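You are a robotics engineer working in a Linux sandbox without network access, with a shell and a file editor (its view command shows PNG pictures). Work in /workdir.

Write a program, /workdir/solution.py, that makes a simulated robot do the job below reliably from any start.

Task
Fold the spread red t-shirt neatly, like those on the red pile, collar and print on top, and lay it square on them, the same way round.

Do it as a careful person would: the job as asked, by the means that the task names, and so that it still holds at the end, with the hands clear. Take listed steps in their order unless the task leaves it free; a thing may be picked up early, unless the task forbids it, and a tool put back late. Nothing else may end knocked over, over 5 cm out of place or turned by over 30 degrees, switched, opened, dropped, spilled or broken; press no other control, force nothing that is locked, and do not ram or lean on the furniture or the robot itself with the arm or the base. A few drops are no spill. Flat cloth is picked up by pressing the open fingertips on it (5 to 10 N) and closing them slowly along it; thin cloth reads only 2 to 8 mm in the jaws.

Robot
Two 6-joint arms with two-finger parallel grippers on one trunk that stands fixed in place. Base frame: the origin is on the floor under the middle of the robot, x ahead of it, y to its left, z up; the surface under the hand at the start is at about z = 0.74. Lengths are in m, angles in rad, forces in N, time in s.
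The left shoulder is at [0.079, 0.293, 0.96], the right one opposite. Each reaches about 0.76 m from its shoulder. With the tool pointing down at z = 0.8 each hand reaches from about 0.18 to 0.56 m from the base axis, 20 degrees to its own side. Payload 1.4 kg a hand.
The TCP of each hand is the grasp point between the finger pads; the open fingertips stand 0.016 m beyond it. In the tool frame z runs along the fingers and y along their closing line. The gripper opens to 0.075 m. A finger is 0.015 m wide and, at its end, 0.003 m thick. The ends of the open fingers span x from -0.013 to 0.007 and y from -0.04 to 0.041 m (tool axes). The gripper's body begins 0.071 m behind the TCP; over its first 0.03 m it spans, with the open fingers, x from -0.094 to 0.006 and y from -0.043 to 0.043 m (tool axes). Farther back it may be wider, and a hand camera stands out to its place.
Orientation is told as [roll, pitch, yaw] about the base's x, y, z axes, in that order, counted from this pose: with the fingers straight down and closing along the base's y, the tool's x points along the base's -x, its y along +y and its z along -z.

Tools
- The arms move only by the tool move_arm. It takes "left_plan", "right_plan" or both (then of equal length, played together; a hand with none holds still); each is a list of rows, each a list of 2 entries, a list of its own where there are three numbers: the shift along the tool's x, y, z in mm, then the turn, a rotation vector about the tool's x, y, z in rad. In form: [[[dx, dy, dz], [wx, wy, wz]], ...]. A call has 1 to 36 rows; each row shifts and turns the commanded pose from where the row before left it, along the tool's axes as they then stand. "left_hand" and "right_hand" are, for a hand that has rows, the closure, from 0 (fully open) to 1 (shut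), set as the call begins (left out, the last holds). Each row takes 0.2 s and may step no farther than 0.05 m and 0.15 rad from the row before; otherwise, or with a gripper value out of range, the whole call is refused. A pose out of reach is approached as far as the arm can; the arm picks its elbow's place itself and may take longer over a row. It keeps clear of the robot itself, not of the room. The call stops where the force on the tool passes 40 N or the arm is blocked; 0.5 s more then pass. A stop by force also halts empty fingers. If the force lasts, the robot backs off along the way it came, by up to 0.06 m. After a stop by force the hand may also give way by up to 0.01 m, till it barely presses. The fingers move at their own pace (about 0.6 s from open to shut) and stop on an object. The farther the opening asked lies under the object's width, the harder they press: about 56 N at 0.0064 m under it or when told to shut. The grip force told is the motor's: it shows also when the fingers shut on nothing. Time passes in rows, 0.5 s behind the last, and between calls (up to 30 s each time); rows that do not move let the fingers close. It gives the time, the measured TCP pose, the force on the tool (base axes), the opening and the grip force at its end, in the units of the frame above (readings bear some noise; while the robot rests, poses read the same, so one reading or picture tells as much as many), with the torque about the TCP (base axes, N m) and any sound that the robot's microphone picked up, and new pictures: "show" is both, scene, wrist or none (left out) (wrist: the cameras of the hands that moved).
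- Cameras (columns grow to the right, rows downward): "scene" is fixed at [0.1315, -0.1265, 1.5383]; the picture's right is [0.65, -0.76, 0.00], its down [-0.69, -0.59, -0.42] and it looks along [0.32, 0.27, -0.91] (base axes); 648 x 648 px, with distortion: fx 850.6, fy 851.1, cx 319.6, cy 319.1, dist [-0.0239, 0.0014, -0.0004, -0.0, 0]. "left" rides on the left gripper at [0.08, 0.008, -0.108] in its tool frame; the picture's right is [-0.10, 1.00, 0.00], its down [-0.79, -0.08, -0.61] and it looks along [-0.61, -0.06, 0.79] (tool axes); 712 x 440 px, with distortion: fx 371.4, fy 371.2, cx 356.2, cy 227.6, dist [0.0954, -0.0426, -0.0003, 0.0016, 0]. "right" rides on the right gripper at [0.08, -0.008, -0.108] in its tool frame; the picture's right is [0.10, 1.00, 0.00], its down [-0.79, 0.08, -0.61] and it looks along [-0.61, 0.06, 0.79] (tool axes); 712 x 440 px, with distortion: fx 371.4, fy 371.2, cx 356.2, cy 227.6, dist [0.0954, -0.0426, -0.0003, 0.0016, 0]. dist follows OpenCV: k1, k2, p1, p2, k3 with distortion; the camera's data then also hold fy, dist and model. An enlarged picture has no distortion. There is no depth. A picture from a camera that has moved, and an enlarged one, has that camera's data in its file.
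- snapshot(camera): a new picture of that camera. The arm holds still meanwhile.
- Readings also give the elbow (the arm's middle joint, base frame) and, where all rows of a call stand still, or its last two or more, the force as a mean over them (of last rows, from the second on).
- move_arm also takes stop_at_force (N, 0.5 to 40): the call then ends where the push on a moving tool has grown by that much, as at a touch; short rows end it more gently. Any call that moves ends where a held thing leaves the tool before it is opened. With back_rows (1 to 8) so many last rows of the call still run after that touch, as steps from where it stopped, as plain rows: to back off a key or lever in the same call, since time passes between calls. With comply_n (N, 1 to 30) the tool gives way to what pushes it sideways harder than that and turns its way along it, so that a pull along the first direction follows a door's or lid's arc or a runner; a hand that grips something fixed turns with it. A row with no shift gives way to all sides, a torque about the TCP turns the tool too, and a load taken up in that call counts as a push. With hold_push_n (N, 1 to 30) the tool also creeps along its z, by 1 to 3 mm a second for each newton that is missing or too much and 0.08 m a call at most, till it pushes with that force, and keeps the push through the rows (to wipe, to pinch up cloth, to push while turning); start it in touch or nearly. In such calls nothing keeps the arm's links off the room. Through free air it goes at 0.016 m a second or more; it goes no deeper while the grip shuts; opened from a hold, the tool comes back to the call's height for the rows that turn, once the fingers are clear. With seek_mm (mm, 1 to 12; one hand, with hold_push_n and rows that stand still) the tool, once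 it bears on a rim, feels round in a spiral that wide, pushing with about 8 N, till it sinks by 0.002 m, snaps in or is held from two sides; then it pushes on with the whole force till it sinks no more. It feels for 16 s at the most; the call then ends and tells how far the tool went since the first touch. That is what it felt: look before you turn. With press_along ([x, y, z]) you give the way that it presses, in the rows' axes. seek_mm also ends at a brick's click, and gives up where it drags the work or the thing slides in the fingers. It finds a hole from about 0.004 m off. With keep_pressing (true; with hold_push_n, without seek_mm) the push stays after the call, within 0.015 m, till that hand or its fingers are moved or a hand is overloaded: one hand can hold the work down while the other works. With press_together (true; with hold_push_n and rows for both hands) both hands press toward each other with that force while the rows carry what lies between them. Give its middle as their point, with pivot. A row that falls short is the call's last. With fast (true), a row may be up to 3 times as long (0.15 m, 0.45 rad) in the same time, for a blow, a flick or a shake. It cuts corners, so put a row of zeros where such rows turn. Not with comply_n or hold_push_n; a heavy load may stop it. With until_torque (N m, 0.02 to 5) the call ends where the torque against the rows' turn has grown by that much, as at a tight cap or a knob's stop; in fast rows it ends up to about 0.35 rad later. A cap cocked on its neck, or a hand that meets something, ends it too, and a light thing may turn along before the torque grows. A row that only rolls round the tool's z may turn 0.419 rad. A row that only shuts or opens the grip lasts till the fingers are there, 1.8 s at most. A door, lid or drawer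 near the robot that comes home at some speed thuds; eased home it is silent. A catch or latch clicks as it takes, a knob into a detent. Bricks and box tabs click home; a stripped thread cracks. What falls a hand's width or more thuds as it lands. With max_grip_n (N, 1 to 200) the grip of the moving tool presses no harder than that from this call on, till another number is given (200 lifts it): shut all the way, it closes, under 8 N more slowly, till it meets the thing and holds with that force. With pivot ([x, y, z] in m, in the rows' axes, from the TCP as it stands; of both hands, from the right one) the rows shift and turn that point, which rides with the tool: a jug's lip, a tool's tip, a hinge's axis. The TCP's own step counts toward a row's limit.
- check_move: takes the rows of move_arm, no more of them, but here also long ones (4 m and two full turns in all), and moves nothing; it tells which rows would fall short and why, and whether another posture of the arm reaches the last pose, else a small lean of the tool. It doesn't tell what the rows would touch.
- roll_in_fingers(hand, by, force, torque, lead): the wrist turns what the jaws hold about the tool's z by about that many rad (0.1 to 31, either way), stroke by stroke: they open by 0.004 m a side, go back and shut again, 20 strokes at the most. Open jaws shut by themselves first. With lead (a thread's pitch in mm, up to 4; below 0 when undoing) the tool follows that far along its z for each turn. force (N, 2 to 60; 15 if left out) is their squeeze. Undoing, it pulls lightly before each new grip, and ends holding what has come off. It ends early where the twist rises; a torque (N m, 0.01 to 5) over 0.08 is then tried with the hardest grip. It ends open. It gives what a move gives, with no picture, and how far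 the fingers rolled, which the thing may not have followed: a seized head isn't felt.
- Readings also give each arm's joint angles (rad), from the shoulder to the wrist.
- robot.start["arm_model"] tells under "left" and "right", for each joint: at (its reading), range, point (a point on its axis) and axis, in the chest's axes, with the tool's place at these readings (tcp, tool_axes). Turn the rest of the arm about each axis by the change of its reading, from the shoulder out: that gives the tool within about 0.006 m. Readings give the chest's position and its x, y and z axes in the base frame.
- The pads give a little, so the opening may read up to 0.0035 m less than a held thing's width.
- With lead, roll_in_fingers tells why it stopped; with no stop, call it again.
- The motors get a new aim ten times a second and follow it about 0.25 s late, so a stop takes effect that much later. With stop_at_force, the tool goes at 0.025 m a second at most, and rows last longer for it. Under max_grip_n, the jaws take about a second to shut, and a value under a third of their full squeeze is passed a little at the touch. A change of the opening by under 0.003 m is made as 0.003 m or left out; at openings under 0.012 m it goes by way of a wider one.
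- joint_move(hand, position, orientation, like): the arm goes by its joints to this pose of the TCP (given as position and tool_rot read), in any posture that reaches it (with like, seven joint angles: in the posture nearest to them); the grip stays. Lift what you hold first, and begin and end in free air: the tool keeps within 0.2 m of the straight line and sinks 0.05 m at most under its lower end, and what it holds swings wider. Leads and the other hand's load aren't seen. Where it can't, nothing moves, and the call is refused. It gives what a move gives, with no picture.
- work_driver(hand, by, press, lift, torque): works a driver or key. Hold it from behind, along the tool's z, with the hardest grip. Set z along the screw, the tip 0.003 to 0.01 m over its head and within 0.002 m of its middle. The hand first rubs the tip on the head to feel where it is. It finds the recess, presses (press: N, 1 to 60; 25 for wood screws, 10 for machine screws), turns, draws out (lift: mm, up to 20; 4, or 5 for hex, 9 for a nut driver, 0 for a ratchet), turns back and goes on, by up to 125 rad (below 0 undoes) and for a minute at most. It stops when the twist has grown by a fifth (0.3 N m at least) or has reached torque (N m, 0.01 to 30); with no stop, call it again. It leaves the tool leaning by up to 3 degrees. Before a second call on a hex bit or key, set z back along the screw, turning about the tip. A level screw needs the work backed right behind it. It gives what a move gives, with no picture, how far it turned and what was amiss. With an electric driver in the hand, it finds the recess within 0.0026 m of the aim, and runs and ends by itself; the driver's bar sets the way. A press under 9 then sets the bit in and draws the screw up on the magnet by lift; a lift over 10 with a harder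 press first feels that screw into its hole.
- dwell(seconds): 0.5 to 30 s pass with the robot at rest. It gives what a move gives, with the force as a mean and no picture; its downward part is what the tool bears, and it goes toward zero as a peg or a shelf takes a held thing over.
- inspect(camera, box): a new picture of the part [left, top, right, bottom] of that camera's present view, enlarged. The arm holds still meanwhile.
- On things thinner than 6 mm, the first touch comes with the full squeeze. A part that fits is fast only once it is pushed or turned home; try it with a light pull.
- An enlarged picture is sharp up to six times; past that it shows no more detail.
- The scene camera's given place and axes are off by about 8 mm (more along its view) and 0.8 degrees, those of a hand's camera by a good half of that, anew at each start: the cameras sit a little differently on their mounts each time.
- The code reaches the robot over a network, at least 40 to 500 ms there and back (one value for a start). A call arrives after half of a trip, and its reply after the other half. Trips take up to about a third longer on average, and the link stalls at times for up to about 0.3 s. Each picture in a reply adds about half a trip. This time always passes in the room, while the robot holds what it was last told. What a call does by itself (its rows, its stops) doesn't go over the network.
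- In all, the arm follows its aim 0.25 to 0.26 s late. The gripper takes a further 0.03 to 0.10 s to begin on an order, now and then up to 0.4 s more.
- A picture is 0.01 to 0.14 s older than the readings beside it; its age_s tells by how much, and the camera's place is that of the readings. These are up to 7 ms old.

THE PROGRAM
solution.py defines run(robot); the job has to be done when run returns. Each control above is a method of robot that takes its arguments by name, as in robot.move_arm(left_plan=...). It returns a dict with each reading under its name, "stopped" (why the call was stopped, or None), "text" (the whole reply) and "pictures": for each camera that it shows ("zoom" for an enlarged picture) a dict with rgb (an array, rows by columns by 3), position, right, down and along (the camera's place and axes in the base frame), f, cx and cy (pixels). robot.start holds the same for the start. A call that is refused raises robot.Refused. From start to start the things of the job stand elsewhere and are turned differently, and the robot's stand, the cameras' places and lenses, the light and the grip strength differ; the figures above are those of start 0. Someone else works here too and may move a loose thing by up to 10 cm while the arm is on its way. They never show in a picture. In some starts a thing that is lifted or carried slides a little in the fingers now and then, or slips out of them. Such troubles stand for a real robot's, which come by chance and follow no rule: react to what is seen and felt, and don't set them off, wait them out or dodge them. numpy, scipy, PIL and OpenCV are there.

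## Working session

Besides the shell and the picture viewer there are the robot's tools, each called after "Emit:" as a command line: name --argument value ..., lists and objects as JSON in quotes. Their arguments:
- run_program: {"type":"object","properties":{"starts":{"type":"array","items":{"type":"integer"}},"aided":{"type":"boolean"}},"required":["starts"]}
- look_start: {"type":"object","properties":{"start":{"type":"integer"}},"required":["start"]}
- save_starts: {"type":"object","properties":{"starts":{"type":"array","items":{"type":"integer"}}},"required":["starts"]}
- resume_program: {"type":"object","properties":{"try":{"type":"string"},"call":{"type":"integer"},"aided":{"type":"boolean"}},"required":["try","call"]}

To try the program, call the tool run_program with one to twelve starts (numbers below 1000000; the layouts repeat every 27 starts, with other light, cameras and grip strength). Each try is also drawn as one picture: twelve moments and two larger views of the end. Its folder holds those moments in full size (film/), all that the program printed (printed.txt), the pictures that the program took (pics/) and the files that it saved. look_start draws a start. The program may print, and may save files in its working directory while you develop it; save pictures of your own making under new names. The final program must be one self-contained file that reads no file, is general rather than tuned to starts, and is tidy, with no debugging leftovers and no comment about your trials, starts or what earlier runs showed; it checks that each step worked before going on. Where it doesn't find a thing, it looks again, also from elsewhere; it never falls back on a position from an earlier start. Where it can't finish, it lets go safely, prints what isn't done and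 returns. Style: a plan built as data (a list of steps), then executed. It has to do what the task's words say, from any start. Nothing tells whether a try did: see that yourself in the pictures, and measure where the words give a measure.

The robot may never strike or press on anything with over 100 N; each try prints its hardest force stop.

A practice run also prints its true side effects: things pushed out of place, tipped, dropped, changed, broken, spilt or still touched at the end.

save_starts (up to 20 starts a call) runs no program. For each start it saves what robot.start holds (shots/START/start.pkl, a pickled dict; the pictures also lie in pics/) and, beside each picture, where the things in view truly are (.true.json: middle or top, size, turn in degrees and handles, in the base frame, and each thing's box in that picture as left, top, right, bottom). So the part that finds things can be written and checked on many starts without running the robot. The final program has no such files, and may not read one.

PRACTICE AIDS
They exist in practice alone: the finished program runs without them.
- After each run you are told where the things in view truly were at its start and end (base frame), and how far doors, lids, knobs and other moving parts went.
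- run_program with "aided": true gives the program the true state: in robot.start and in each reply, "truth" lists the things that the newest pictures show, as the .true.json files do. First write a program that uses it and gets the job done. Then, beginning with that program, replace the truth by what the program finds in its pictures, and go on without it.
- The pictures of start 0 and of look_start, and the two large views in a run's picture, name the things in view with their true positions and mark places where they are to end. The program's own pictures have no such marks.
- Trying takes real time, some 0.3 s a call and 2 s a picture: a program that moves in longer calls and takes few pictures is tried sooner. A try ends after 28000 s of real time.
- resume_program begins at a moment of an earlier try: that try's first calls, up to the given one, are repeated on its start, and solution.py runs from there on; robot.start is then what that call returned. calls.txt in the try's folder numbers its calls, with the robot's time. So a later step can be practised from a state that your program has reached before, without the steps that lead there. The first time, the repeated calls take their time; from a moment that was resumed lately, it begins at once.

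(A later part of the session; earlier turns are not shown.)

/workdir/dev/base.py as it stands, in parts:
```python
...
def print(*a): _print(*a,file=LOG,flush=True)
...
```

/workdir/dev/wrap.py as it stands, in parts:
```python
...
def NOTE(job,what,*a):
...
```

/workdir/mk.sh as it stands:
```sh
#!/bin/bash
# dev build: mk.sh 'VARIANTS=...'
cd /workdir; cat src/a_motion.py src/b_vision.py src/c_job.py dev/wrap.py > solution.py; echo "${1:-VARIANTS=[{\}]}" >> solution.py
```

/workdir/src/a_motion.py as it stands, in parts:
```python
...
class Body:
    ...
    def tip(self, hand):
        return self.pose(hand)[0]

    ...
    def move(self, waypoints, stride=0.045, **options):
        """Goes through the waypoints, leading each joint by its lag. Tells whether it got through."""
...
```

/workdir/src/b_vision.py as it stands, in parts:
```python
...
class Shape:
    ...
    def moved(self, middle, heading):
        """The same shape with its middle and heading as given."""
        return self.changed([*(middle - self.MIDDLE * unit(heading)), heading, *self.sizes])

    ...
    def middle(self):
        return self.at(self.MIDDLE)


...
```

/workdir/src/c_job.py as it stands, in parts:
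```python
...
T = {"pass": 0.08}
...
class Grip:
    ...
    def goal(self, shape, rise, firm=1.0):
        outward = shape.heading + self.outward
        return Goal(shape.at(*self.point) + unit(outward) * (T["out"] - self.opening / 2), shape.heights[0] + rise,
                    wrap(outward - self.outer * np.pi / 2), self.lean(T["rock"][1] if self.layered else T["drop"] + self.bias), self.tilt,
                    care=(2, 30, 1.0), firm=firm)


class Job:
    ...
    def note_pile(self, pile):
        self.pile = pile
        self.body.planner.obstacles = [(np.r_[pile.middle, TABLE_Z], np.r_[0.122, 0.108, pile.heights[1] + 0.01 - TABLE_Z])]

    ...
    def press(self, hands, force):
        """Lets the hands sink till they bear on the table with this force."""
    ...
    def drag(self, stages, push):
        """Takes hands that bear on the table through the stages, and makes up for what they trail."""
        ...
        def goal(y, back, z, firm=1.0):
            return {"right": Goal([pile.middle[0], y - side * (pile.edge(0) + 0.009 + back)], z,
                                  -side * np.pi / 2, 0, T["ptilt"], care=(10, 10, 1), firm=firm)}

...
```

```bash
cd /workdir && cat src/c_job.py; cat dev/wrap.py
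```

```text
# ---------------------------------------------------------------- where to press on cloth to slide it

SIGN = {"left": 1, "right": -1}
SHOULDERS = {"left": np.array([0.079, 0.293]), "right": np.array([0.079, -0.293])}
PATCH = 0.015


def cuts(cells, velocity):
    """Straight cuts through sliding cloth, as rows of normal, offset and the push that has to cross
    the cut if no hand lies beyond it. Cloth buckles where that push is great."""
    drag = velocity / (np.linalg.norm(velocity, axis=1, keepdims=True) + 1e-9)
    rows = []
    for angle in np.arange(24) * np.pi / 12:
        (depth, side), (push, shear) = (cells @ spin(angle)).T, (drag @ spin(angle)).T
        for offset in np.arange(depth.min() + 0.02, depth.max() - 0.02, 0.02):
            line, beyond = side[np.abs(depth - offset) < 0.75 * PATCH], depth > offset
            ends = np.array([[line.min() - PATCH / 2], [line.max() + PATCH / 2]])
            moments = (side[beyond] - ends) @ push[beyond] - (depth[beyond] - offset) @ shear[beyond]
            rows.append([*unit(angle), offset, 1.5 * PATCH * (moments / (line - ends).sum(axis=1)).max()])
    return np.array(rows)


def passing(points, start, ends):
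    """How near the lines from the start to the ends come to the points, and on which side these lie."""
    line, off = ends - start, points - start
    share = np.clip((off * line).sum(-1) / (line * line).sum(-1), 0, 1)
    return np.linalg.norm(off - share[..., None] * line, axis=-1), line[..., 0] * off[..., 1] - line[..., 1] * off[..., 0]


def pressing_spots(shape, target):
    """The spot of the cloth for each hand, within reach all the way, from which the rest is best pulled along."""
    cells = np.stack(np.meshgrid(*[np.arange(-22, 23) * PATCH] * 2), -1).reshape(-1, 2)
    depth = shape.moved(np.zeros(2), 0.0).distance(cells)
    cells, spots = cells[depth < 0], cells[depth < -0.02]
    turning = (target.heading - shape.heading) * cells[:, ::-1] * [-1, 1]
    table = np.vstack([cuts(cells, turning + (target.middle - shape.middle) @ spin(shape.toward(target, share).heading))
                       for share in (0.1, 0.9)])
    unheld = 1.0 * (spots @ table[:, :2].T < table[:, 2] + 0.01)
    places = np.array([s.middle + spots @ spin(s.heading).T for s in (shape, shape.toward(target, 0.5), target)])
    left, right = (np.flatnonzero(((np.linalg.norm(places - SHOULDERS[h], axis=-1) < T["reach"]) & (places[..., 0] > 0.225)).all(axis=0))
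                   for h in HANDS)
    if not (len(left) and len(right)):
        return None
    at_left, at_right = places[:, left, None], places[:, None, right]
    (near_left, side_left), (near_right, side_right) = (passing(at_right, SHOULDERS["left"], at_left),
                                                        passing(at_left, SHOULDERS["right"], at_right))
    apart = np.linalg.norm(at_left - at_right, axis=-1)[0]
    clash = ((np.minimum(near_left, near_right) < T["pass"]) | ((side_left > 0) & (side_right < 0))).any(axis=0)
    cost = ((unheld[left] * np.maximum(table[:, 3], 0) ** 5) @ unheld[right].T) ** 0.2 - 0.03 * apart
    cost[clash | (apart < 0.2)] = np.inf
    i, j = np.unravel_index(cost.argmin(), cost.shape)
    if np.isfinite(cost[i, j]):
        return {"left": spots[left[i]] + [shape.MIDDLE, 0], "right": spots[right[j]] + [shape.MIDDLE, 0]}
    return None


# ---------------------------------------------------------------- the job

PARK = {"left": Goal([0.33, 0.44], 0.95, yaw=-1.1, firm=0.05),
        "right": Goal([0.33, -0.44], 0.95, yaw=1.1, firm=0.05)}
# Poses from which the left hand, and mirrored the right, view the spread shirt: along, across, z, yaw, tilt.
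SURVEY = [(0.20, 0.21, 0.90, -1.9, 0.3), (0.08, 0.17, 0.90, -0.9, 0.0), (0.07, 0.15, 0.85, 0.0, -0.1),
          (0.20, 0.14, 0.90, 1.0, 0.0), (0.30, 0.16, 0.84, -0.4, 0.1)]
PILE_TOP = TABLE_Z + 0.041
NEARLY_SHUT = 0.006
T = {"pass": 0.08}
T.update(rock=(-0.003, 0.007), hem_bias=0.0, cr_bias=-0.001, follow=0.0, pdrag=4, carc=0.75)
T.update(wrise=0.004, bias=0.014, hbias=0.0, cz=0.772, hz=0.762, rgap=0.02, taut=0.008, cr_taut=0.007)
T.update(drop=0.002, op=0.036, out=0.013, push=6, slant=-0.53, hslant=0.0, dc=0.018, arc=0.75, want=0.111, want2=0.11, wipe=0.02,
         reach=0.56, hem_op=0.04, hem_in=0.02, top=0.99, hem_end=0.493, hem_lean=0.2, ptilt=-0.15, pz=0.011, py=-0.13,
         cr_op=0.045, cr_in=0.02, cr_lean=0.1, cr_z=0.02, dangle=0.03, cr_end=0.02, cr_slant=0.0, apart=0.45)


class Grip:
    """A pinch across the cloth's edge: the point of the shape, the outward direction, and the finger outside."""

    def __init__(self, point, outward, outer, opening, tilt=0.0, least=0.001, bias=None):
        self.point, self.outward, self.outer, self.opening = point, outward, outer, opening
        self.tilt, self.least = tilt, least
        self.layered = bias is not None
        self.bias = bias or 0.0

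    def lean(self, drop):
        """The lean at which the outer fingertip stands this much lower than the inner."""
        return -self.outer * drop / self.opening

    def goal(self, shape, rise, firm=1.0):
        outward = shape.heading + self.outward
        return Goal(shape.at(*self.point) + unit(outward) * (T["out"] - self.opening / 2), shape.heights[0] + rise,
                    wrap(outward - self.outer * np.pi / 2), self.lean(T["rock"][1] if self.layered else T["drop"] + self.bias), self.tilt,
                    care=(2, 30, 1.0), firm=firm)


class Job:
    def __init__(self, robot):
        self.body = Body(robot)
        self.eyes = Eyes(self.body)
        self.shirt = None
        self.pile = None
        self.home = None

    # ------------------------------------------------------------ looking

    def glance(self, goals, show="wrist", **options):
        self.body.move(goals, show=show, **options)
        return self.eyes.views()

    def overlook(self, shape):
        """Views of the shape from each hand that gets over it, one after the other."""
        views = []
        for hand in HANDS:
            way = shape.middle - SHOULDERS[hand]
            if np.linalg.norm(way) < 0.58:
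                bearing = np.arctan2(way[1], way[0])
                goal = Goal(shape.middle - 0.08 * unit(bearing), 0.97, bearing, tilt=-0.3, firm=0.1)
                views += [v for v in self.glance({**PARK, hand: goal}, gaps={hand: NEARLY_SHUT}) if v.name == hand]
        return views

    def find(self, shape, others, closely=False):
        """Takes the arms aside and finds the shape anew; from nearby too, if that is asked or needed."""
        views = self.glance(PARK, show="both")
        for nearby in (closely, True):
            if nearby:
                views += self.overlook(shape)
            found, share = self.eyes.refine(views, self.eyes.search(views, shape, 0.2, 0.8, others), others)
            if share > 0.6 or nearby:
                return found, share

    def look(self):
        self.shirt, share = self.find(self.shirt, [self.pile])
        NOTE(self, "look", share)
        return share

    def track(self, views, swing=0.03, **options):
        return self.eyes.refine(views, self.shirt, [self.pile], np.r_[0.02, 0.02, swing, 0 * self.shirt.sizes], **options)

    def note_pile(self, pile):
        self.pile = pile
        self.body.planner.obstacles = [(np.r_[pile.middle, TABLE_Z], np.r_[0.122, 0.108, pile.heights[1] + 0.01 - TABLE_Z])]

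    def find_pile(self):
        pile, share = self.find(self.pile, [self.shirt] if self.shirt else [], closely=True)
        self.note_pile(pile)
        NOTE(self, "pile", share)

    def survey(self):
        pile_views = self.glance({"left": PARK["left"], "right": Goal([0.3, -0.46], 0.96, tilt=-0.45, firm=0.1)}, show="both")
        views = list(pile_views)
        self.shirt = self.eyes.search(views, Shirt([0.22, 0, 0] + [OPEN] * 4, (TABLE_Z + 0.002,)), 0.35, 0.8)
        self.pile = self.eyes.search(views, Packet([0.35, -0.46, 0, 0.226, 0.2, 0.09], (0.748, 0.775)), 0.3, 0.0, [self.shirt])
        for along, across, z, yaw, tilt in SURVEY:
            x, y = self.shirt.at(along)
            views += self.glance({h: Goal([max(x, 0.29), np.clip(y, -0.08, 0.08) + s * across], z, s * yaw, 0, tilt, firm=0.1)
                                  for h, s in SIGN.items()})
        self.shirt, worst = self.eyes.calibrate(views, self.shirt, [self.pile])
        pile, share = self.eyes.refine(pile_views, self.pile, [self.shirt], np.r_[0.03, 0.03, 0.1, 0, 0, 0])
        self.note_pile(pile)
        NOTE(self, "survey", worst, share, np.degrees(self.eyes.errors["left"][6:]), np.degrees(self.eyes.errors["right"][6:]))

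    # ------------------------------------------------------------ handling cloth

    def downward(self, hands):
        """The way to the table in the tools' axes."""
        way = -sum(self.body.pose(h)[1][2] for h in hands)
        return (way / np.linalg.norm(way)).tolist()

    def press(self, hands, force):
        """Lets the hands sink till they bear on the table with this force."""
        body = self.body
        for rows in (10, 4, 4, 4, 4, 4):
            before = {h: body.tip(h)[2] for h in hands}
            body.wait(hands, rows, hold_push_n=force, press_along=self.downward(hands))
            if all(before[h] - body.tip(h)[2] < 0.004 and body.tip(h)[2] < TABLE_Z + 0.018 for h in hands):
                return

    def drag(self, stages, push):
        """Takes hands that bear on the table through the stages, and makes up for what they trail."""
        body = self.body
        body.shove(stages, 0.02, hold_push_n=push)
        for hand, goal in stages[-1].items():
            goal.tip[2] = body.tip(hand)[2]
        if max(np.linalg.norm(g.tip - body.tip(h)) for h, g in stages[-1].items()) > 0.008:
            body.shove(stages[-1:], 0.02, hold_push_n=push)

    def slide(self, target, spots):
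        """Presses a hand on each spot of the shirt and slides it to the target."""
        body, shirt = self.body, self.shirt
        angle, packed = target.heading - shirt.heading, isinstance(shirt, Packet)

        def goals(spots, share, heights, firm=1.0):
            return {h: Goal(shirt.toward(target, share).at(*spots[h]), heights[h], -0.8 * s + (share - 0.5) * angle,
                            care=(1.5, 1.0, 1.0), firm=firm) for h, s in SIGN.items()}

        body.move([goals(spots, 0, dict.fromkeys(HANDS, shirt.heights[-1] + rise), firm)
                   for rise, firm in ((0.09, 0.1), (0.045, 0.5), (0.025, 1.0), (0.015, 1.0))], gaps=dict.fromkeys(HANDS, NEARLY_SHUT))
        self.press(HANDS, T["pdrag"] if packed else 3)
        held, heights = {h: shirt.own(body.tip(h)[:2]) for h in HANDS}, {h: body.tip(h)[2] for h in HANDS}
        NOTE(self, "spots", spots, held)
        count = int(abs(angle) / 0.2) + 1
        self.drag([goals(held, (i + 1) / count, heights) for i in range(count)], T["pdrag"] if packed else 2)
        ends = {h: body.tip(h)[:2] for h in HANDS}
        body.move({h: body.here(h, rise=0.08, firm=0.3) for h in HANDS})
        self.shirt = target
        self.look()
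        if packed:
            # The outline is nearly square, so a hand that kept its spot has to tell the quarter.
            quarters = [self.shirt.moved(self.shirt.middle, self.shirt.heading + k * np.pi / 2) for k in (0, -1, 1)]
            self.shirt = min(quarters, key=lambda s: min(np.linalg.norm(s.at(*held[h]) - ends[h]) for h in HANDS))
            if self.shirt is not quarters[0]:
                self.look()

    def level(self, grips):
        """Rocks hands that bear on their outer fingertip to the inner one, then to where both bear."""
        body = self.body

        def heights(side):
            return {h: body.tip(h)[2] + side * g.outer * g.opening / 2 * body.pose(h)[1][2, 1] for h, g in grips.items()}

        def rock(drops):
            goals = {h: body.here(h, care=(2, 30, 1)) for h in grips}
            for hand, goal in goals.items():
                goal.angles[1] = grips[hand].lean(drops[hand])
            body.shove([goals] * 4, 0.02, hold_push_n=T["push"], press_along=self.downward(grips))

        table = heights(1)
        rock(dict.fromkeys(grips, T["rock"][0]))
        cloth = heights(-1)
        rock({h: cloth[h] - table[h] + g.bias for h, g in grips.items()})
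        NOTE(self, "level", {h: np.array([cloth[h] - table[h], heights(-1)[h] - cloth[h], heights(1)[h] - table[h]]) * 1000 for h in grips})

    def pinch(self, grips):
        body = self.body
        body.move([{h: g.goal(self.shirt, rise, firm) for h, g in grips.items()}
                   for rise, firm in ((0.09, 0.1), (0.05, 0.5), (0.032, 1.0), (0.024, 1.0))],
                  gaps={h: g.opening for h, g in grips.items()}, show="wrist")
        seen = {v.name: self.track([v], 0.01, focus=(body.tip(v.name)[:2], 0.16)) for v in self.eyes.views()}
        NOTE(self, "hover", {h: (round(share, 2), self.shirt.own(s.at(*grips[h].point)) - grips[h].point) for h, (s, share) in seen.items()})
        local = {h: seen[h][0] if seen[h][1] > 0.5 and isinstance(self.shirt, Shirt) else self.shirt for h in grips}
        goals = {h: g.goal(local[h], 0.014) for h, g in grips.items()}
        body.move(goals)
        body.settle(goals, within=0.005)
        self.press(grips, T["push"])
        if all(g.layered for g in grips.values()):
            self.level(grips)
        held = {h: local[h].own(body.tip(h)[:2]) - unit(g.outward) * g.opening / 2 for h, g in grips.items()}
        poses, before = {}, {h: body.tip(h)[:2] for h in grips}
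        for hand, grip in grips.items():
            p, R = body.aim[hand]
            shift = np.r_[-unit(self.shirt.heading + grip.outward) * (T["follow"] if grip.layered else 1) * (grip.opening - 0.006) / 2, 0]
            poses[hand] = [(p + shift * min(i / 2, 1), R) for i in range(1, 5)]
        body.play(poses, hold_push_n=T["push"], gaps={h: 0 for h in grips}, show="both", press_along=self.downward(grips))
        for hand, grip in grips.items():
            # A hand that was drawn outward bore on its outer finger alone.
            grip.bias += -0.0012 if (body.tip(hand)[:2] - before[hand]) @ unit(self.shirt.heading + grip.outward) > 0.001 else 0.0012
        self.shirt, share = self.track(self.eyes.views(), 0.05)
        NOTE(self, "pinched", share, {h: self.shirt.own(body.tip(h)[:2]) for h in grips}, held)
        return held

    def release(self, shift, gap=0.03, hands=HANDS):
        """Opens the hands, brushes the pinched bit of cloth over by this shift, and rises."""
        body = self.body
        body.move([{h: body.here(h, shift * share, T["wrise"] * share) for h in hands} for share in (0.1, 0.3, 0.6, 1.0)], gaps={h: gap for h in hands})
        body.move([{h: body.here(h, shift * 0.3, rise, firm=firm) for h in hands} for rise, firm in ((0.025, 0.5), (0.09, 0.1))])

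    def hold(self, grips):
        held = {}
        for last in (False, False, True):
            held.update(self.pinch(grips))
            grips = {h: g for h, g in grips.items() if self.body.gap(h) < (0.0005 if last else g.least)}
            if not grips:
                return held
            self.release(unit(self.shirt.heading + next(iter(grips.values())).outward) * 0.012, hands=list(grips))
            for grip in grips.values():
                grip.opening += 0.003
        raise Failure("the cloth could not be pinched")

    def pair(self, shape, along, apart, z, lean):
        """Goals for both hands side by side, their fingers leaning toward the shape's heading."""
        return {h: Goal(shape.at(along, apart[h]), z, wrap(shape.heading - s * np.pi / 2), s * lean, T["apart"], care=(2, 1, 1))
                for h, s in SIGN.items()}

    # ------------------------------------------------------------ the steps

    def place(self, x, y, heading, within, within_turn):
        """Slides the shirt, a quarter turn at the most at a time, till it lies there."""
        for _ in range(5):
            target = self.shirt.changed([x, y, heading, *self.shirt.sizes])
            angle = abs(heading - self.shirt.heading)
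            if (np.abs(target.values - self.shirt.values)[:2] < within).all() and angle < within_turn:
                return
            for share in np.array([1, 0.75, 0.5, 0.25]) / max(np.ceil(angle / 1.9), 1):
                spots = pressing_spots(self.shirt, self.shirt.toward(target, share))
                if spots:
                    break
            else:
                raise Failure("the shirt is out of reach")
            self.slide(self.shirt.toward(target, share), spots)
        raise Failure("the shirt does not slide into place")

    def fold_side(self, side):
        body = self.body
        cuff = np.array([0.375, 0.278]) + T["dc"] * np.array([-0.86, -0.51])
        cuff_hand, hem_hand = HANDS[::side]
        points, slants = {cuff_hand: cuff, hem_hand: np.array([0.022, 0.182])}, {cuff_hand: T["slant"], hem_hand: T["hslant"]}
        held = self.hold({h: Grip(points[h] * [1, side], side * (np.pi / 2 - slants[h]), side, T["op"]) for h in HANDS})
        shirt = self.shirt
        begin = {h: shirt.own(body.tip(h)[:2]) for h in HANDS}
        short, heights = {cuff_hand: T["bias"], hem_hand: T["hbias"]}, {cuff_hand: T["cz"], hem_hand: T["hz"]}
        line = {cuff_hand: T["want2"], hem_hand: T["want"]}
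        end = {h: np.array([held[h][0] - short[h], 2 * side * line[h] - held[h][1]]) for h in HANDS}

        def goals(angle):
            share = (1 - np.cos(angle)) / 2
            return {h: Goal(shirt.at(*(begin[h] + share * (end[h] - begin[h]))),
                            0.752 + share * (heights[h] - 0.752) + {cuff_hand: T["carc"], hem_hand: T["arc"]}[h] * (abs(held[h][1]) - line[h]) * np.sin(angle),
                            shirt.heading - side * slants[h] * np.cos(angle), care=(1, 1, 0.5)) for h in HANDS}

        arc = np.linspace(0, np.pi, 11)
        for part in (arc[1:4], arc[4:9], arc[9:]):
            body.move([goals(angle) for angle in part], stride=0.03)
        body.settle(goals(np.pi), within=0.004)
        NOTE(self, "over", {h: shirt.own(body.tip(h)[:2]) - end[h] for h in HANDS})
        self.shirt.sizes[1 - side:3 - side] = 0.105
        self.shirt.heights = (TABLE_Z + 0.002, TABLE_Z + 0.007)
        self.release(unit(self.shirt.heading - side * np.pi / 2) * T["wipe"], T["rgap"])
        self.look()

    def fold_hem(self):
        body = self.body
        self.hold({h: Grip((0, s * (self.shirt.edge(s, 0) - T["hem_in"])), np.pi, -s, T["hem_op"], T["apart"], 0.0021, T["hem_bias"])
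                                 for h, s in SIGN.items()})
        held = {h: self.shirt.own(body.tip(h)[:2]) for h in HANDS}
        start, apart = np.mean([a for a, _ in held.values()]), {h: held[h][1] for h in HANDS}
        goals = lambda along, z, lean=0.0: self.pair(self.shirt, along, apart, z, lean)
        body.move(goals(start, 0.785))
        half = (held["left"][1] - held["right"][1]) / 2 + T["taut"]
        middle = (self.shirt.edge(1, 0.45) - self.shirt.edge(-1, 0.45)) / 2 + (held["left"][1] + held["right"][1] - self.shirt.edge(1, 0) + self.shirt.edge(-1, 0)) / 2
        apart = {h: middle + s * half for h, s in SIGN.items()}
        way = [goals(start, 0.86), goals(start + 0.01, T["top"])]
        self.shirt = self.shirt.moved(self.shirt.at(Shirt.MIDDLE - (0.115 + (T["top"] - 0.97) * 1.3)), self.shirt.heading)
        body.move(way + [goals(0.27, 0.955)], stride=0.025, show="both")
        self.shirt, share = self.track(self.eyes.views(), 0.02, within=0.08, focus=(self.shirt.at(0.5), 0.15))
        NOTE(self, "lifted", share)
        end = T["hem_end"] - (T["hem_op"] - T["out"])
        body.move([goals(0.34, 0.89), goals(0.39, 0.83, T["hem_lean"]), goals(end - 0.03, 0.795, T["hem_lean"])], stride=0.025, show="both")
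        self.shirt, share = self.track(self.eyes.views(), 0.02, focus=(self.shirt.at(0.5), 0.15))
        NOTE(self, "over", share)
        last = goals(end, 0.77, T["hem_lean"])
        body.move(last, stride=0.012)
        body.settle(last, within=0.005)
        self.release(unit(self.shirt.heading) * T["wipe"])
        self.shirt = Packet([*self.shirt.at(0.365), self.shirt.heading, 0.24, 0.215, 0.05], (TABLE_Z + 0.008, TABLE_Z + 0.022))
        self.look()

    def push_pile(self, y):
        """Pushes the pile sideways with the right hand's open fingertips, low down on its side."""
        body, pile = self.body, self.pile
        side = np.sign(y - pile.middle[1])

        def goal(y, back, z, firm=1.0):
            return {"right": Goal([pile.middle[0], y - side * (pile.edge(0) + 0.009 + back)], z,
                                  -side * np.pi / 2, 0, T["ptilt"], care=(10, 10, 1), firm=firm)}

        body.move([goal(pile.middle[1], 0.035, z, firm) for z, firm in ((0.9, 0.1), (0.84, 0.5), (0.775, 1), (0.76, 1))], gaps={"right": MAX_GAP})
        self.press(["right"], 3)
        low = body.tip("right")[2] + T["pz"]
        body.planner.obstacles = []
        body.move(goal(pile.middle[1], 0.035, low + 0.008))
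        body.move(goal(pile.middle[1], 0.015, low))
        for stage in np.linspace(pile.middle[1], y, int(abs(y - pile.middle[1]) / 0.13) + 2)[1:]:
            body.move(goal(stage, 0, low), stride=0.015)
        body.settle(goal(y, 0, low), within=0.006)
        body.move([goal(y, 0.025, low + 0.008), goal(y, 0.05, 0.9, 0.1)])
        self.note_pile(pile.moved(np.array([pile.middle[0], y]), 0.0))

    def fetch_pile(self):
        self.find_pile()
        self.home = self.pile.middle
        self.push_pile(T['py'])
        self.find_pile()

    def lay_on_pile(self):
        body = self.body
        self.look()
        self.hold({h: Grip((-self.shirt.sizes[0] / 2, -s * (self.shirt.edge(-self.shirt.sizes[0] / 2) - T["cr_in"])), np.pi + s * T["cr_slant"], s,
                                         T["cr_op"], T["apart"], 0.0029, T["cr_bias"]) for h, s in SIGN.items()})
        packet, pile = self.shirt.moved(self.shirt.middle, self.shirt.heading - np.pi), self.pile.moved(self.pile.at(0.008, -0.002), self.pile.heading)
        held = {h: packet.own(body.tip(h)[:2]) for h in HANDS}
        start, apart = np.mean([a for a, _ in held.values()]), {h: held[h][1] for h in HANDS}
        body.move(self.pair(packet, start, apart, 0.79, 0))
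        apart = {h: apart[h] + s * T["cr_taut"] for h, s in SIGN.items()}
        hang = packet.sizes[0] - T["cr_end"]
        high, far, lean = PILE_TOP + hang - T["dangle"], packet.sizes[0] / 2, T["cr_lean"]
        body.move([self.pair(packet, start, apart, 0.88, lean / 2),
                   self.pair(packet, start + 0.02, apart, high + 0.045, lean)], stride=0.025, show="both")
        NOTE(self, "hanging")
        body.move([self.pair(pile, far + 0.03, apart, high + 0.045, lean), self.pair(pile, far + 0.03, apart, high, lean)], stride=0.025, show="both")
        NOTE(self, "beyond")
        end = T["cr_end"] - packet.sizes[0] / 2
        last = self.pair(pile, end, apart, PILE_TOP + T["cr_z"], min(lean, 0.15))
        body.move([self.pair(pile, far - 0.05, apart, high - 0.02, lean), self.pair(pile, 0.0, apart, PILE_TOP + 0.12, lean),
                   self.pair(pile, end + 0.04, apart, PILE_TOP + 0.05, lean), last], stride=0.018, show="both")
        body.settle(last, within=0.004)
        self.shirt = Packet([*pile.values[:3], *packet.sizes], (PILE_TOP + 0.008, PILE_TOP + 0.022))
        NOTE(self, "draped")
        self.release(unit(pile.heading) * -T["wipe"], 0.035)
        self.glance(PARK, show="both")
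        NOTE(self, "laid")
        body.move({h: Goal(pile.at(0.15, s * 0.18), 0.81, -s * 1.5, tilt=0.1, firm=0.1) for h, s in SIGN.items()}, show="wrist")
        NOTE(self, "sides")
        self.shirt = None
        self.note_pile(Packet(self.pile.values, (self.pile.heights[0], PILE_TOP + 0.022)))
        self.find_pile()

    def return_pile(self):
        self.push_pile(self.home[1])
        self.find_pile()

    def inspect(self):
        self.glance(PARK)
        NOTE(self, "end")


PLAN = [("find the shirt and the pile", Job.survey, ()),
        ("slide the shirt into place for its right side", Job.place, (0.228, 0.06, 0.0, (0.015, 0.025), 0.08)),
        ("fold the right side in", Job.fold_side, (-1,)),
        ("slide the shirt into place for its left side", Job.place, (0.235, -0.06, 0.0, (0.015, 0.025), 0.08)),
        ("fold the left side in", Job.fold_side, (1,)),
        ("fold the hem up to the collar", Job.fold_hem, ()),
        ("turn the folded shirt round", Job.place, (0.35, 0.14, np.pi, (0.03, 0.025), 0.15)),
        ("push the pile within reach of both hands", Job.fetch_pile, ()),
        ("lay the shirt on the pile", Job.lay_on_pile, ()),
        ("push the pile back", Job.return_pile, ()),
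        ("inspect", Job.inspect, ())]


def run(robot):
    job = Job(robot)
    for name, step, arguments in PLAN:
        NOTE(job, "=== " + name)
        try:
            step(job, *arguments)
        except Failure as failure:
            print("Not done:", name, "-", failure)
            return


# ======================= dev only
import os,re,pickle,sys
np.set_printoptions(precision=3,suppress=True,linewidth=220)
LOG=open('log.txt','w') if os.path.exists('.link') else sys.stdout
def log(*a): print(*a,file=LOG,flush=True)
def startno():
    m=re.findall(r'start(\d+)',os.getcwd()); return int(m[-1]) if m else -1
class Proxy:
    def __init__(s,robot): s.r=robot; s.start=robot.start; s.Refused=robot.Refused; s.n=0; s.truth={}; s.job=None; s.np=0
    def move_arm(s,**kw):
        o=s.r.move_arm(**kw); s.n+=1
        for t in o.get('truth') or []: s.truth[t['name']+str(round(t['centre'][2],2) if 'folded' in t['name'] else '')]=t
        hands=[h for h in HANDS if h+'_plan' in kw]; PL=s.job.body.planner
        q=np.concatenate([np.array(o[h+'_joint angles'])[Arm.JOINTS] for h in HANDS])
        log(f"#{s.n} [{o['time']:.1f}] n={len(kw[hands[0]+'_plan'])}",' '.join(f"{k}={round(v,2) if isinstance(v,float) else v}" for k,v in kw.items() if v!='none' and 'plan' not in k),
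            ' | '.join(f"{h[0]} {PL.pose(q,h)[0]} a{attitude(PL.pose(q,h)[1]).round(2)} F{np.round(o[h+'_force']).astype(int).tolist()} g{o[h+'_finger_gap']} {o[h+'_gripper_force']}" for h in hands))
        for l in o['text'].split('\n'):
            if l.strip() and not any(l.startswith(k) for k in('time','left_','right_','chest','left joints','right joints','stops so far')): log('      >',l)
        if os.path.exists('.link'):
            os.makedirs('v',exist_ok=True); pickle.dump((kw,{k:v for k,v in o.items() if k not in('pictures','text')},s.job.body.way.copy(),getattr(s.job.body,'planned',None)),open('v/calls.pkl','ab')); s.job.body.planned=None
        if o.get('pictures'):
            s.np+=1
            if os.path.exists('.link'):
                os.makedirs('v',exist_ok=True)
                for k,p in o['pictures'].items(): cv2.imwrite(f'v/{s.n:03d}_{k}.png',np.asarray(p['rgb'])[:,:,::-1])
                pickle.dump(dict({k:v for k,v in o.items() if k!='pictures'},pictures={k:{a:b for a,b in p.items() if a!='rgb'} for k,p in o['pictures'].items()}),open(f'v/{s.n:03d}.pkl','wb'))
        return o
def NOTE(job,what,*a):
    px=job.body.robot
    if os.path.exists('.link'):
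        os.makedirs('v',exist_ok=True)
        pickle.dump(dict(what=what,n=px.n,errors=job.eyes.errors,shapes=[None if s is None else (type(s).__name__,s.values,s.heights) for s in (job.shirt,job.pile)],truth=px.truth),open('v/notes.pkl','ab'))
    if what.startswith('==='): log(what); return
    log('  *',what,*[round(x,4) if isinstance(x,float) else x for x in a],'shirt',(job.shirt or job.pile).values,*(['pile',job.pile.values] if what in('survey','pile') else []))
    t=px.truth.get('small red t-shirt')
    sh=job.shirt or job.pile
    if t and what not in('hover','spots','level','sides'):
        log('    truth in own frame: own',np.round([sh.own(np.array(c[:2])) for c in t['own_corners']],3).tolist(),'neck',sh.own(np.array(t['neck'][:2])),'top',t['top_z'],*(['corners',np.round([sh.own(np.array(c[:2])) for c in t['corners']],3).tolist()] if isinstance(sh,Packet) else []))
    if what in('survey','pile','end'): log('    truth pile',[(t['centre'],t['yaw']) for k,t in px.truth.items() if 'folded' in k])
    if what=='end' and t: log('    truth end',t)
_route=Planner.route
def _r(self,*a):
    out=_route(self,*a)
    if BODY[0]: BODY[0].planned=out[-1]
    return out
Planner.route=_r; BODY=[None]
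_run=run; _init=Job.__init__
def _new(self,robot): _init(self,robot); robot.job=self; BODY[0]=self.body
Job.__init__=_new
def run(robot):
    no=startno(); T.update(VARIANTS[no%len(VARIANTS)] if not isinstance(VARIANTS,dict) else VARIANTS.get(no,{})); log('variant',T)
    if 'plan' in T: PLAN[:]=T['plan'](PLAN)
    _run(Proxy(robot))
```

```bash
cd /workdir/dev && cat seq.py | head -40; python3 seq.py 025 1050,1053,1054,1061 'lay the shirt' sides left,right 0.6; ls -la m.png
```

```text
# seq.py RUN starts step notes cam scale
from lib import *
run,starts,step,whats,cams,sc=sys.argv[1:7]; ims=[]; whats=whats.split(','); cams=cams.split(',')
for d in dirs(run):
    if str(no(d)) not in starts.split(','): continue
    cur=''; got={}
    for nt in notes(d):
        if nt['what'].startswith('==='): cur=nt['what']
        elif step in cur: got[nt['what']]=nt['n']
    for w in whats:
        for cam in cams:
            n=got.get(w,0)
            while n>0 and not os.path.exists(f'{d}/v/{n:03d}_{cam}.png'): n-=1
            im=cv2.imread(f'{d}/v/{n:03d}_{cam}.png') if n else np.zeros((100,100,3),np.uint8)
            im=cv2.resize(bright(im),None,fx=float(sc),fy=float(sc),interpolation=cv2.INTER_AREA); cv2.putText(im,f'{no(d)} {w} #{n}',(3,16),0,.5,(255,255,0),2); ims.append(im)
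tile(ims,len(whats)*len(cams))
-rw-r--r-- 1 agent agent 1152000 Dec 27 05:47 m.png
```

View /workdir/dev/m.png

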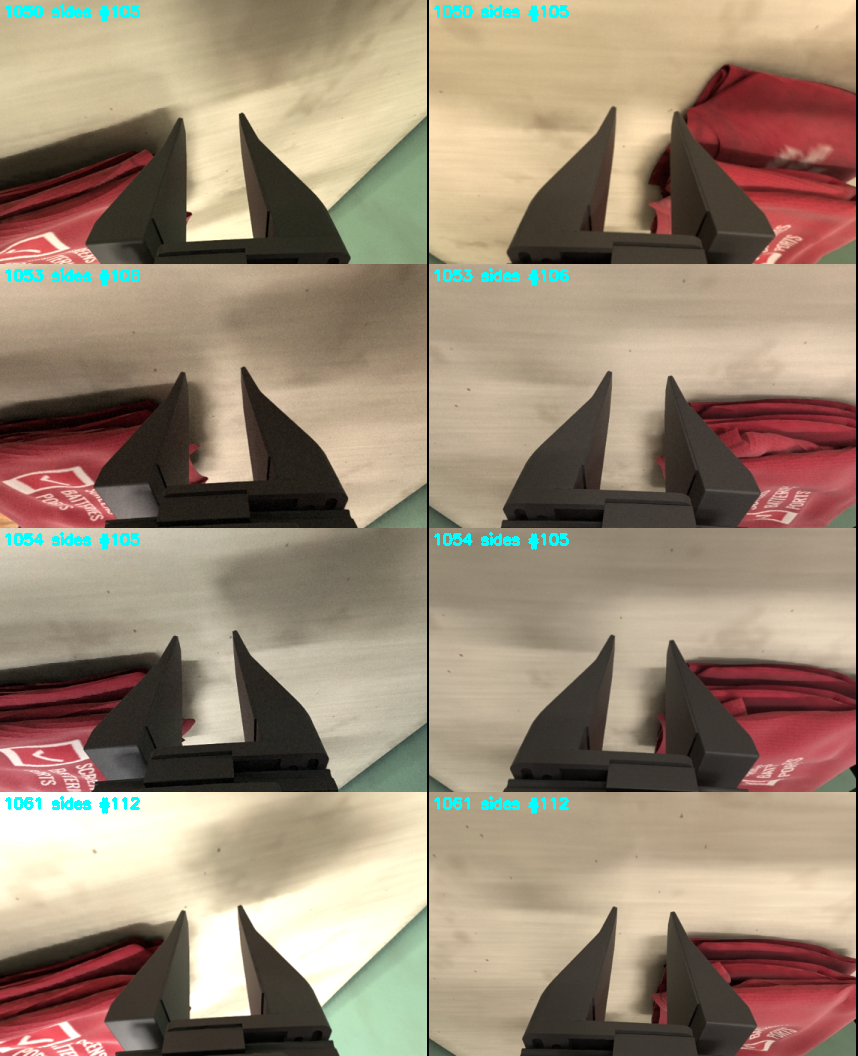

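```bash
cd /workdir && python3 - <<'E'
import re
s=open('src/c_job.py').read()
old=s[s.index('        self.press(["right"], 3)\n'):s.index('        self.note_pile(pile.moved(np.array([pile.middle[0], y]), 0.0))')]
new='''        self.press(["right"], 3)
        table = body.tip("right")[2]
        low = table + T["pz"]
        body.planner.obstacles = []
        if T["contact"]:
            self.drag([goal(pile.middle[1], 0.015, table), goal(y, 0, table)], T["contact"])
        else:
            body.move([goal(pile.middle[1], 0.035, low + 0.005), goal(pile.middle[1], 0.015, low), goal(y, 0, low)], stride=0.015)
        NOTE(self, "pushed", body.tip("right") - goal(y, 0, table)["right"].tip)
        body.move([goal(y, 0.025, low + 0.008), goal(y, 0.05, 0.9, 0.1)])
'''
s=s.replace(old,new)
s=s.replace('T = {"pass": 0.08}','T = {"pass": 0.08, "contact": 0}')
open('src/c_job.py','w').write(s)
E
cat > /tmp/v.txt <<'E'
P3=lambda P:[P[0],P[7],P[9],P[10]]
VARIANTS={}
for lay,py in ((8,-0.26),(4,-0.3),(17,-0.25)):
    for k,v in enumerate([dict(),dict(contact=1,ptilt=0.0),dict(contact=1,ptilt=0.1),dict(ptilt=-0.05,pz=0.015)]):
        VARIANTS[lay+27*(50+k)]=dict(py=py,plan=P3,**v)
E
./mk.sh "$(cat /tmp/v.txt)"; python3 -c "
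exec(open('/tmp/v.txt').read()); print(list(VARIANTS))"; OMP_NUM_THREADS=1 python3 dev/mock2.py 0 2>&1 | grep -E "Not|Error|start|cpu|File|MOCK" | uniq
```

```text
[1358, 1385, 1412, 1439, 1354, 1381, 1408, 1435, 1367, 1394, 1421, 1448]
== start 0
cpu 6.5 sim 250
```

Emit:
run_program --starts '[1358,1385,1412,1439,1354,1381,1408,1435,1367,1394,1421,1448]' --aided true

```text
start 1358: the program ran to its end; ended at 68 s after 23 calls; force stops 0; side effects: none; picture: runs/026_start1358/film.png
truly, at the start (base frame, m): small red t-shirt middle [0.51, 0.151, 0.742], its own corners (two of the hem, then the upper outer ends) [[0.228, 0.006, 0.742], [0.278, 0.367, 0.743], [0.673, 0.405, 0.743], [0.598, -0.139, 0.743]], the middle of its top edge [0.732, 0.12, 0.742], 100% lying open; folded red t-shirt middle [0.382, -0.361, 0.771], turned -89.0 degrees; folded red t-shirt middle [0.379, -0.358, 0.75], turned -91.0 degrees
truly, at the end (base frame, m): small red t-shirt middle [0.51, 0.151, 0.742], its own corners (two of the hem, then the upper outer ends) [[0.228, 0.006, 0.742], [0.278, 0.367, 0.743], [0.673, 0.405, 0.743], [0.598, -0.139, 0.743]], the middle of its top edge [0.732, 0.12, 0.742], 100% lying open; folded red t-shirt middle [0.376, -0.365, 0.771], turned -92.0 degrees; folded red t-shirt middle [0.373, -0.368, 0.75], turned -94.0 degrees

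start 1385: the program ran to its end; ended at 69 s after 25 calls; force stops 0; side effects: none; picture: runs/026_start1385/film.png
truly, at the start (base frame, m): small red t-shirt middle [0.51, 0.151, 0.742], its own corners (two of the hem, then the upper outer ends) [[0.228, 0.006, 0.742], [0.278, 0.367, 0.743], [0.673, 0.405, 0.743], [0.598, -0.139, 0.743]], the middle of its top edge [0.732, 0.12, 0.742], 100% lying open; folded red t-shirt middle [0.383, -0.361, 0.771], turned -89.0 degrees; folded red t-shirt middle [0.38, -0.357, 0.75], turned -91.0 degrees
truly, at the end (base frame, m): small red t-shirt middle [0.51, 0.151, 0.742], its own corners (two of the hem, then the upper outer ends) [[0.228, 0.006, 0.742], [0.278, 0.367, 0.743], [0.673, 0.405, 0.743], [0.598, -0.139, 0.743]], the middle of its top edge [0.732, 0.12, 0.742], 100% lying open; folded red t-shirt middle [0.346, -0.385, 0.771], turned -94.0 degrees; folded red t-shirt middle [0.343, -0.387, 0.75], turned -94.0 degrees

start 1412: the program ran to its end; ended at 66 s after 25 calls; force stops 0; side effects: none; picture: runs/026_start1412/film.png
truly, at the start (base frame, m): small red t-shirt middle [0.51, 0.151, 0.742], its own corners (two of the hem, then the upper outer ends) [[0.228, 0.006, 0.742], [0.278, 0.367, 0.743], [0.673, 0.405, 0.743], [0.598, -0.139, 0.743]], the middle of its top edge [0.732, 0.12, 0.742], 100% lying open; folded red t-shirt middle [0.382, -0.361, 0.771], turned -89.0 degrees; folded red t-shirt middle [0.379, -0.358, 0.75], turned -91.0 degrees
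truly, at the end (base frame, m): small red t-shirt middle [0.51, 0.151, 0.742], its own corners (two of the hem, then the upper outer ends) [[0.228, 0.006, 0.742], [0.278, 0.367, 0.743], [0.673, 0.405, 0.743], [0.598, -0.139, 0.743]], the middle of its top edge [0.732, 0.12, 0.742], 100% lying open; folded red t-shirt middle [0.362, -0.394, 0.771], turned -92.0 degrees; folded red t-shirt middle [0.357, -0.394, 0.75], turned -92.0 degrees

start 1439: the program ran to its end; ended at 64 s after 23 calls; force stops 0; side effects: none; picture: runs/026_start1439/film.png
truly, at the start (base frame, m): small red t-shirt middle [0.51, 0.151, 0.742], its own corners (two of the hem, then the upper outer ends) [[0.228, 0.006, 0.742], [0.278, 0.367, 0.743], [0.673, 0.405, 0.743], [0.598, -0.139, 0.743]], the middle of its top edge [0.732, 0.12, 0.742], 100% lying open; folded red t-shirt middle [0.382, -0.361, 0.771], turned -89.0 degrees; folded red t-shirt middle [0.379, -0.358, 0.75], turned -91.0 degrees
truly, at the end (base frame, m): small red t-shirt middle [0.51, 0.151, 0.742], its own corners (two of the hem, then the upper outer ends) [[0.228, 0.006, 0.742], [0.278, 0.367, 0.743], [0.673, 0.405, 0.743], [0.598, -0.139, 0.743]], the middle of its top edge [0.732, 0.12, 0.742], 100% lying open; folded red t-shirt middle [0.382, -0.361, 0.771], turned -93.0 degrees; folded red t-shirt middle [0.378, -0.365, 0.75], turned -94.0 degrees

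start 1354: the program ran to its end; ended at 78 s after 23 calls; force stops 0; side effects: none; picture: runs/026_start1354/film.png
truly, at the start (base frame, m): small red t-shirt middle [0.486, 0.088, 0.742], its own corners (two of the hem, then the upper outer ends) [[0.179, 0.008, 0.742], [0.307, 0.349, 0.743], [0.702, 0.3, 0.743], [0.509, -0.214, 0.743]], the middle of its top edge [0.696, 0.009, 0.742], 100% lying open; folded red t-shirt middle [0.332, -0.411, 0.771], turned -89.0 degrees; folded red t-shirt middle [0.329, -0.408, 0.75], turned -91.0 degrees
truly, at the end (base frame, m): small red t-shirt middle [0.486, 0.088, 0.742], its own corners (two of the hem, then the upper outer ends) [[0.179, 0.008, 0.742], [0.307, 0.349, 0.743], [0.702, 0.3, 0.743], [0.509, -0.214, 0.743]], the middle of its top edge [0.696, 0.009, 0.742], 100% lying open; folded red t-shirt middle [0.33, -0.406, 0.771], turned -92.0 degrees; folded red t-shirt middle [0.326, -0.41, 0.75], turned -95.0 degrees

start 1381: the program ran to its end; ended at 70 s after 25 calls; force stops 1, the hardest at 40 N; side effects: none; picture: runs/026_start1381/film.png
truly, at the start (base frame, m): small red t-shirt middle [0.486, 0.088, 0.742], its own corners (two of the hem, then the upper outer ends) [[0.179, 0.008, 0.742], [0.307, 0.349, 0.743], [0.702, 0.3, 0.743], [0.509, -0.214, 0.743]], the middle of its top edge [0.696, 0.009, 0.742], 100% lying open; folded red t-shirt middle [0.332, -0.411, 0.771], turned -89.0 degrees; folded red t-shirt middle [0.329, -0.408, 0.75], turned -91.0 degrees
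truly, at the end (base frame, m): small red t-shirt middle [0.486, 0.088, 0.742], its own corners (two of the hem, then the upper outer ends) [[0.179, 0.008, 0.742], [0.307, 0.349, 0.743], [0.702, 0.3, 0.743], [0.509, -0.214, 0.743]], the middle of its top edge [0.696, 0.009, 0.742], 100% lying open; folded red t-shirt middle [0.313, -0.409, 0.771], turned -95.0 degrees; folded red t-shirt middle [0.308, -0.412, 0.75], turned -95.0 degrees

start 1408: the program ran to its end; ended at 69 s after 25 calls; force stops 0; side effects: none; picture: runs/026_start1408/film.png
truly, at the start (base frame, m): small red t-shirt middle [0.486, 0.088, 0.742], its own corners (two of the hem, then the upper outer ends) [[0.179, 0.008, 0.742], [0.307, 0.349, 0.743], [0.702, 0.3, 0.743], [0.509, -0.214, 0.743]], the middle of its top edge [0.696, 0.009, 0.742], 100% lying open; folded red t-shirt middle [0.332, -0.411, 0.771], turned -89.0 degrees; folded red t-shirt middle [0.329, -0.408, 0.75], turned -91.0 degrees
truly, at the end (base frame, m): small red t-shirt middle [0.486, 0.088, 0.742], its own corners (two of the hem, then the upper outer ends) [[0.179, 0.008, 0.742], [0.307, 0.349, 0.743], [0.702, 0.3, 0.743], [0.509, -0.214, 0.743]], the middle of its top edge [0.696, 0.009, 0.742], 100% lying open; folded red t-shirt middle [0.309, -0.452, 0.771], turned -94.0 degrees; folded red t-shirt middle [0.303, -0.45, 0.75], turned -93.0 degrees

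start 1435: the program ran to its end; ended at 84 s after 23 calls; force stops 0; side effects: none; picture: runs/026_start1435/film.png
truly, at the start (base frame, m): small red t-shirt middle [0.486, 0.088, 0.742], its own corners (two of the hem, then the upper outer ends) [[0.179, 0.008, 0.742], [0.307, 0.349, 0.743], [0.702, 0.3, 0.743], [0.509, -0.214, 0.743]], the middle of its top edge [0.696, 0.009, 0.742], 100% lying open; folded red t-shirt middle [0.332, -0.411, 0.771], turned -89.0 degrees; folded red t-shirt middle [0.329, -0.408, 0.75], turned -91.0 degrees
truly, at the end (base frame, m): small red t-shirt middle [0.486, 0.088, 0.742], its own corners (two of the hem, then the upper outer ends) [[0.179, 0.008, 0.742], [0.307, 0.349, 0.743], [0.702, 0.3, 0.743], [0.509, -0.214, 0.743]], the middle of its top edge [0.696, 0.009, 0.742], 100% lying open; folded red t-shirt middle [0.326, -0.407, 0.771], turned -92.0 degrees; folded red t-shirt middle [0.323, -0.41, 0.75], turned -94.0 degrees

start 1367: the program ran to its end; ended at 63 s after 23 calls; force stops 0; side effects: none; picture: runs/026_start1367/film.png
truly, at the start (base frame, m): small red t-shirt middle [0.492, 0.136, 0.742], its own corners (two of the hem, then the upper outer ends) [[0.241, -0.058, 0.742], [0.224, 0.306, 0.743], [0.606, 0.416, 0.743], [0.632, -0.132, 0.743]], the middle of its top edge [0.716, 0.147, 0.742], 100% lying open; folded red t-shirt middle [0.332, -0.361, 0.771], turned -89.0 degrees; folded red t-shirt middle [0.329, -0.358, 0.75], turned -91.0 degrees
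truly, at the end (base frame, m): small red t-shirt middle [0.492, 0.136, 0.742], its own corners (two of the hem, then the upper outer ends) [[0.241, -0.058, 0.742], [0.224, 0.306, 0.743], [0.606, 0.416, 0.743], [0.632, -0.132, 0.743]], the middle of its top edge [0.716, 0.147, 0.742], 100% lying open; folded red t-shirt middle [0.335, -0.354, 0.771], turned -93.0 degrees; folded red t-shirt middle [0.331, -0.358, 0.75], turned -95.0 degrees

start 1394: the program ran to its end; ended at 77 s after 25 calls; force stops 0; side effects: none; picture: runs/026_start1394/film.png
truly, at the start (base frame, m): small red t-shirt middle [0.492, 0.136, 0.742], its own corners (two of the hem, then the upper outer ends) [[0.241, -0.058, 0.742], [0.224, 0.306, 0.743], [0.606, 0.417, 0.743], [0.632, -0.132, 0.743]], the middle of its top edge [0.716, 0.147, 0.742], 100% lying open; folded red t-shirt middle [0.333, -0.361, 0.771], turned -89.0 degrees; folded red t-shirt middle [0.33, -0.357, 0.75], turned -91.0 degrees
truly, at the end (base frame, m): small red t-shirt middle [0.492, 0.136, 0.742], its own corners (two of the hem, then the upper outer ends) [[0.241, -0.058, 0.742], [0.224, 0.306, 0.743], [0.606, 0.417, 0.743], [0.632, -0.132, 0.743]], the middle of its top edge [0.716, 0.147, 0.742], 100% lying open; folded red t-shirt middle [0.311, -0.364, 0.771], turned -95.0 degrees; folded red t-shirt middle [0.305, -0.368, 0.75], turned -95.0 degrees

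start 1421: the program ran to its end; ended at 68 s after 25 calls; force stops 0; side effects: none; picture: runs/026_start1421/film.png
truly, at the start (base frame, m): small red t-shirt middle [0.492, 0.136, 0.742], its own corners (two of the hem, then the upper outer ends) [[0.241, -0.058, 0.742], [0.224, 0.306, 0.743], [0.606, 0.416, 0.743], [0.632, -0.132, 0.743]], the middle of its top edge [0.716, 0.147, 0.742], 100% lying open; folded red t-shirt middle [0.332, -0.361, 0.771], turned -89.0 degrees; folded red t-shirt middle [0.329, -0.358, 0.75], turned -91.0 degrees
truly, at the end (base frame, m): small red t-shirt middle [0.492, 0.136, 0.742], its own corners (two of the hem, then the upper outer ends) [[0.241, -0.058, 0.742], [0.224, 0.306, 0.743], [0.606, 0.416, 0.743], [0.632, -0.132, 0.743]], the middle of its top edge [0.716, 0.147, 0.742], 100% lying open; folded red t-shirt middle [0.316, -0.395, 0.771], turned -92.0 degrees; folded red t-shirt middle [0.308, -0.396, 0.75], turned -93.0 degrees

start 1448: the program ran to its end; ended at 63 s after 23 calls; force stops 0; side effects: none; picture: runs/026_start1448/film.png
truly, at the start (base frame, m): small red t-shirt middle [0.492, 0.136, 0.742], its own corners (two of the hem, then the upper outer ends) [[0.241, -0.058, 0.742], [0.224, 0.306, 0.743], [0.606, 0.416, 0.743], [0.632, -0.132, 0.743]], the middle of its top edge [0.716, 0.147, 0.742], 100% lying open; folded red t-shirt middle [0.332, -0.361, 0.771], turned -89.0 degrees; folded red t-shirt middle [0.329, -0.358, 0.75], turned -91.0 degrees
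truly, at the end (base frame, m): small red t-shirt middle [0.492, 0.136, 0.742], its own corners (two of the hem, then the upper outer ends) [[0.241, -0.058, 0.742], [0.224, 0.306, 0.743], [0.606, 0.416, 0.743], [0.632, -0.132, 0.743]], the middle of its top edge [0.716, 0.147, 0.742], 100% lying open; folded red t-shirt middle [0.343, -0.36, 0.771], turned -94.0 degrees; folded red t-shirt middle [0.339, -0.365, 0.75], turned -96.0 degrees
```

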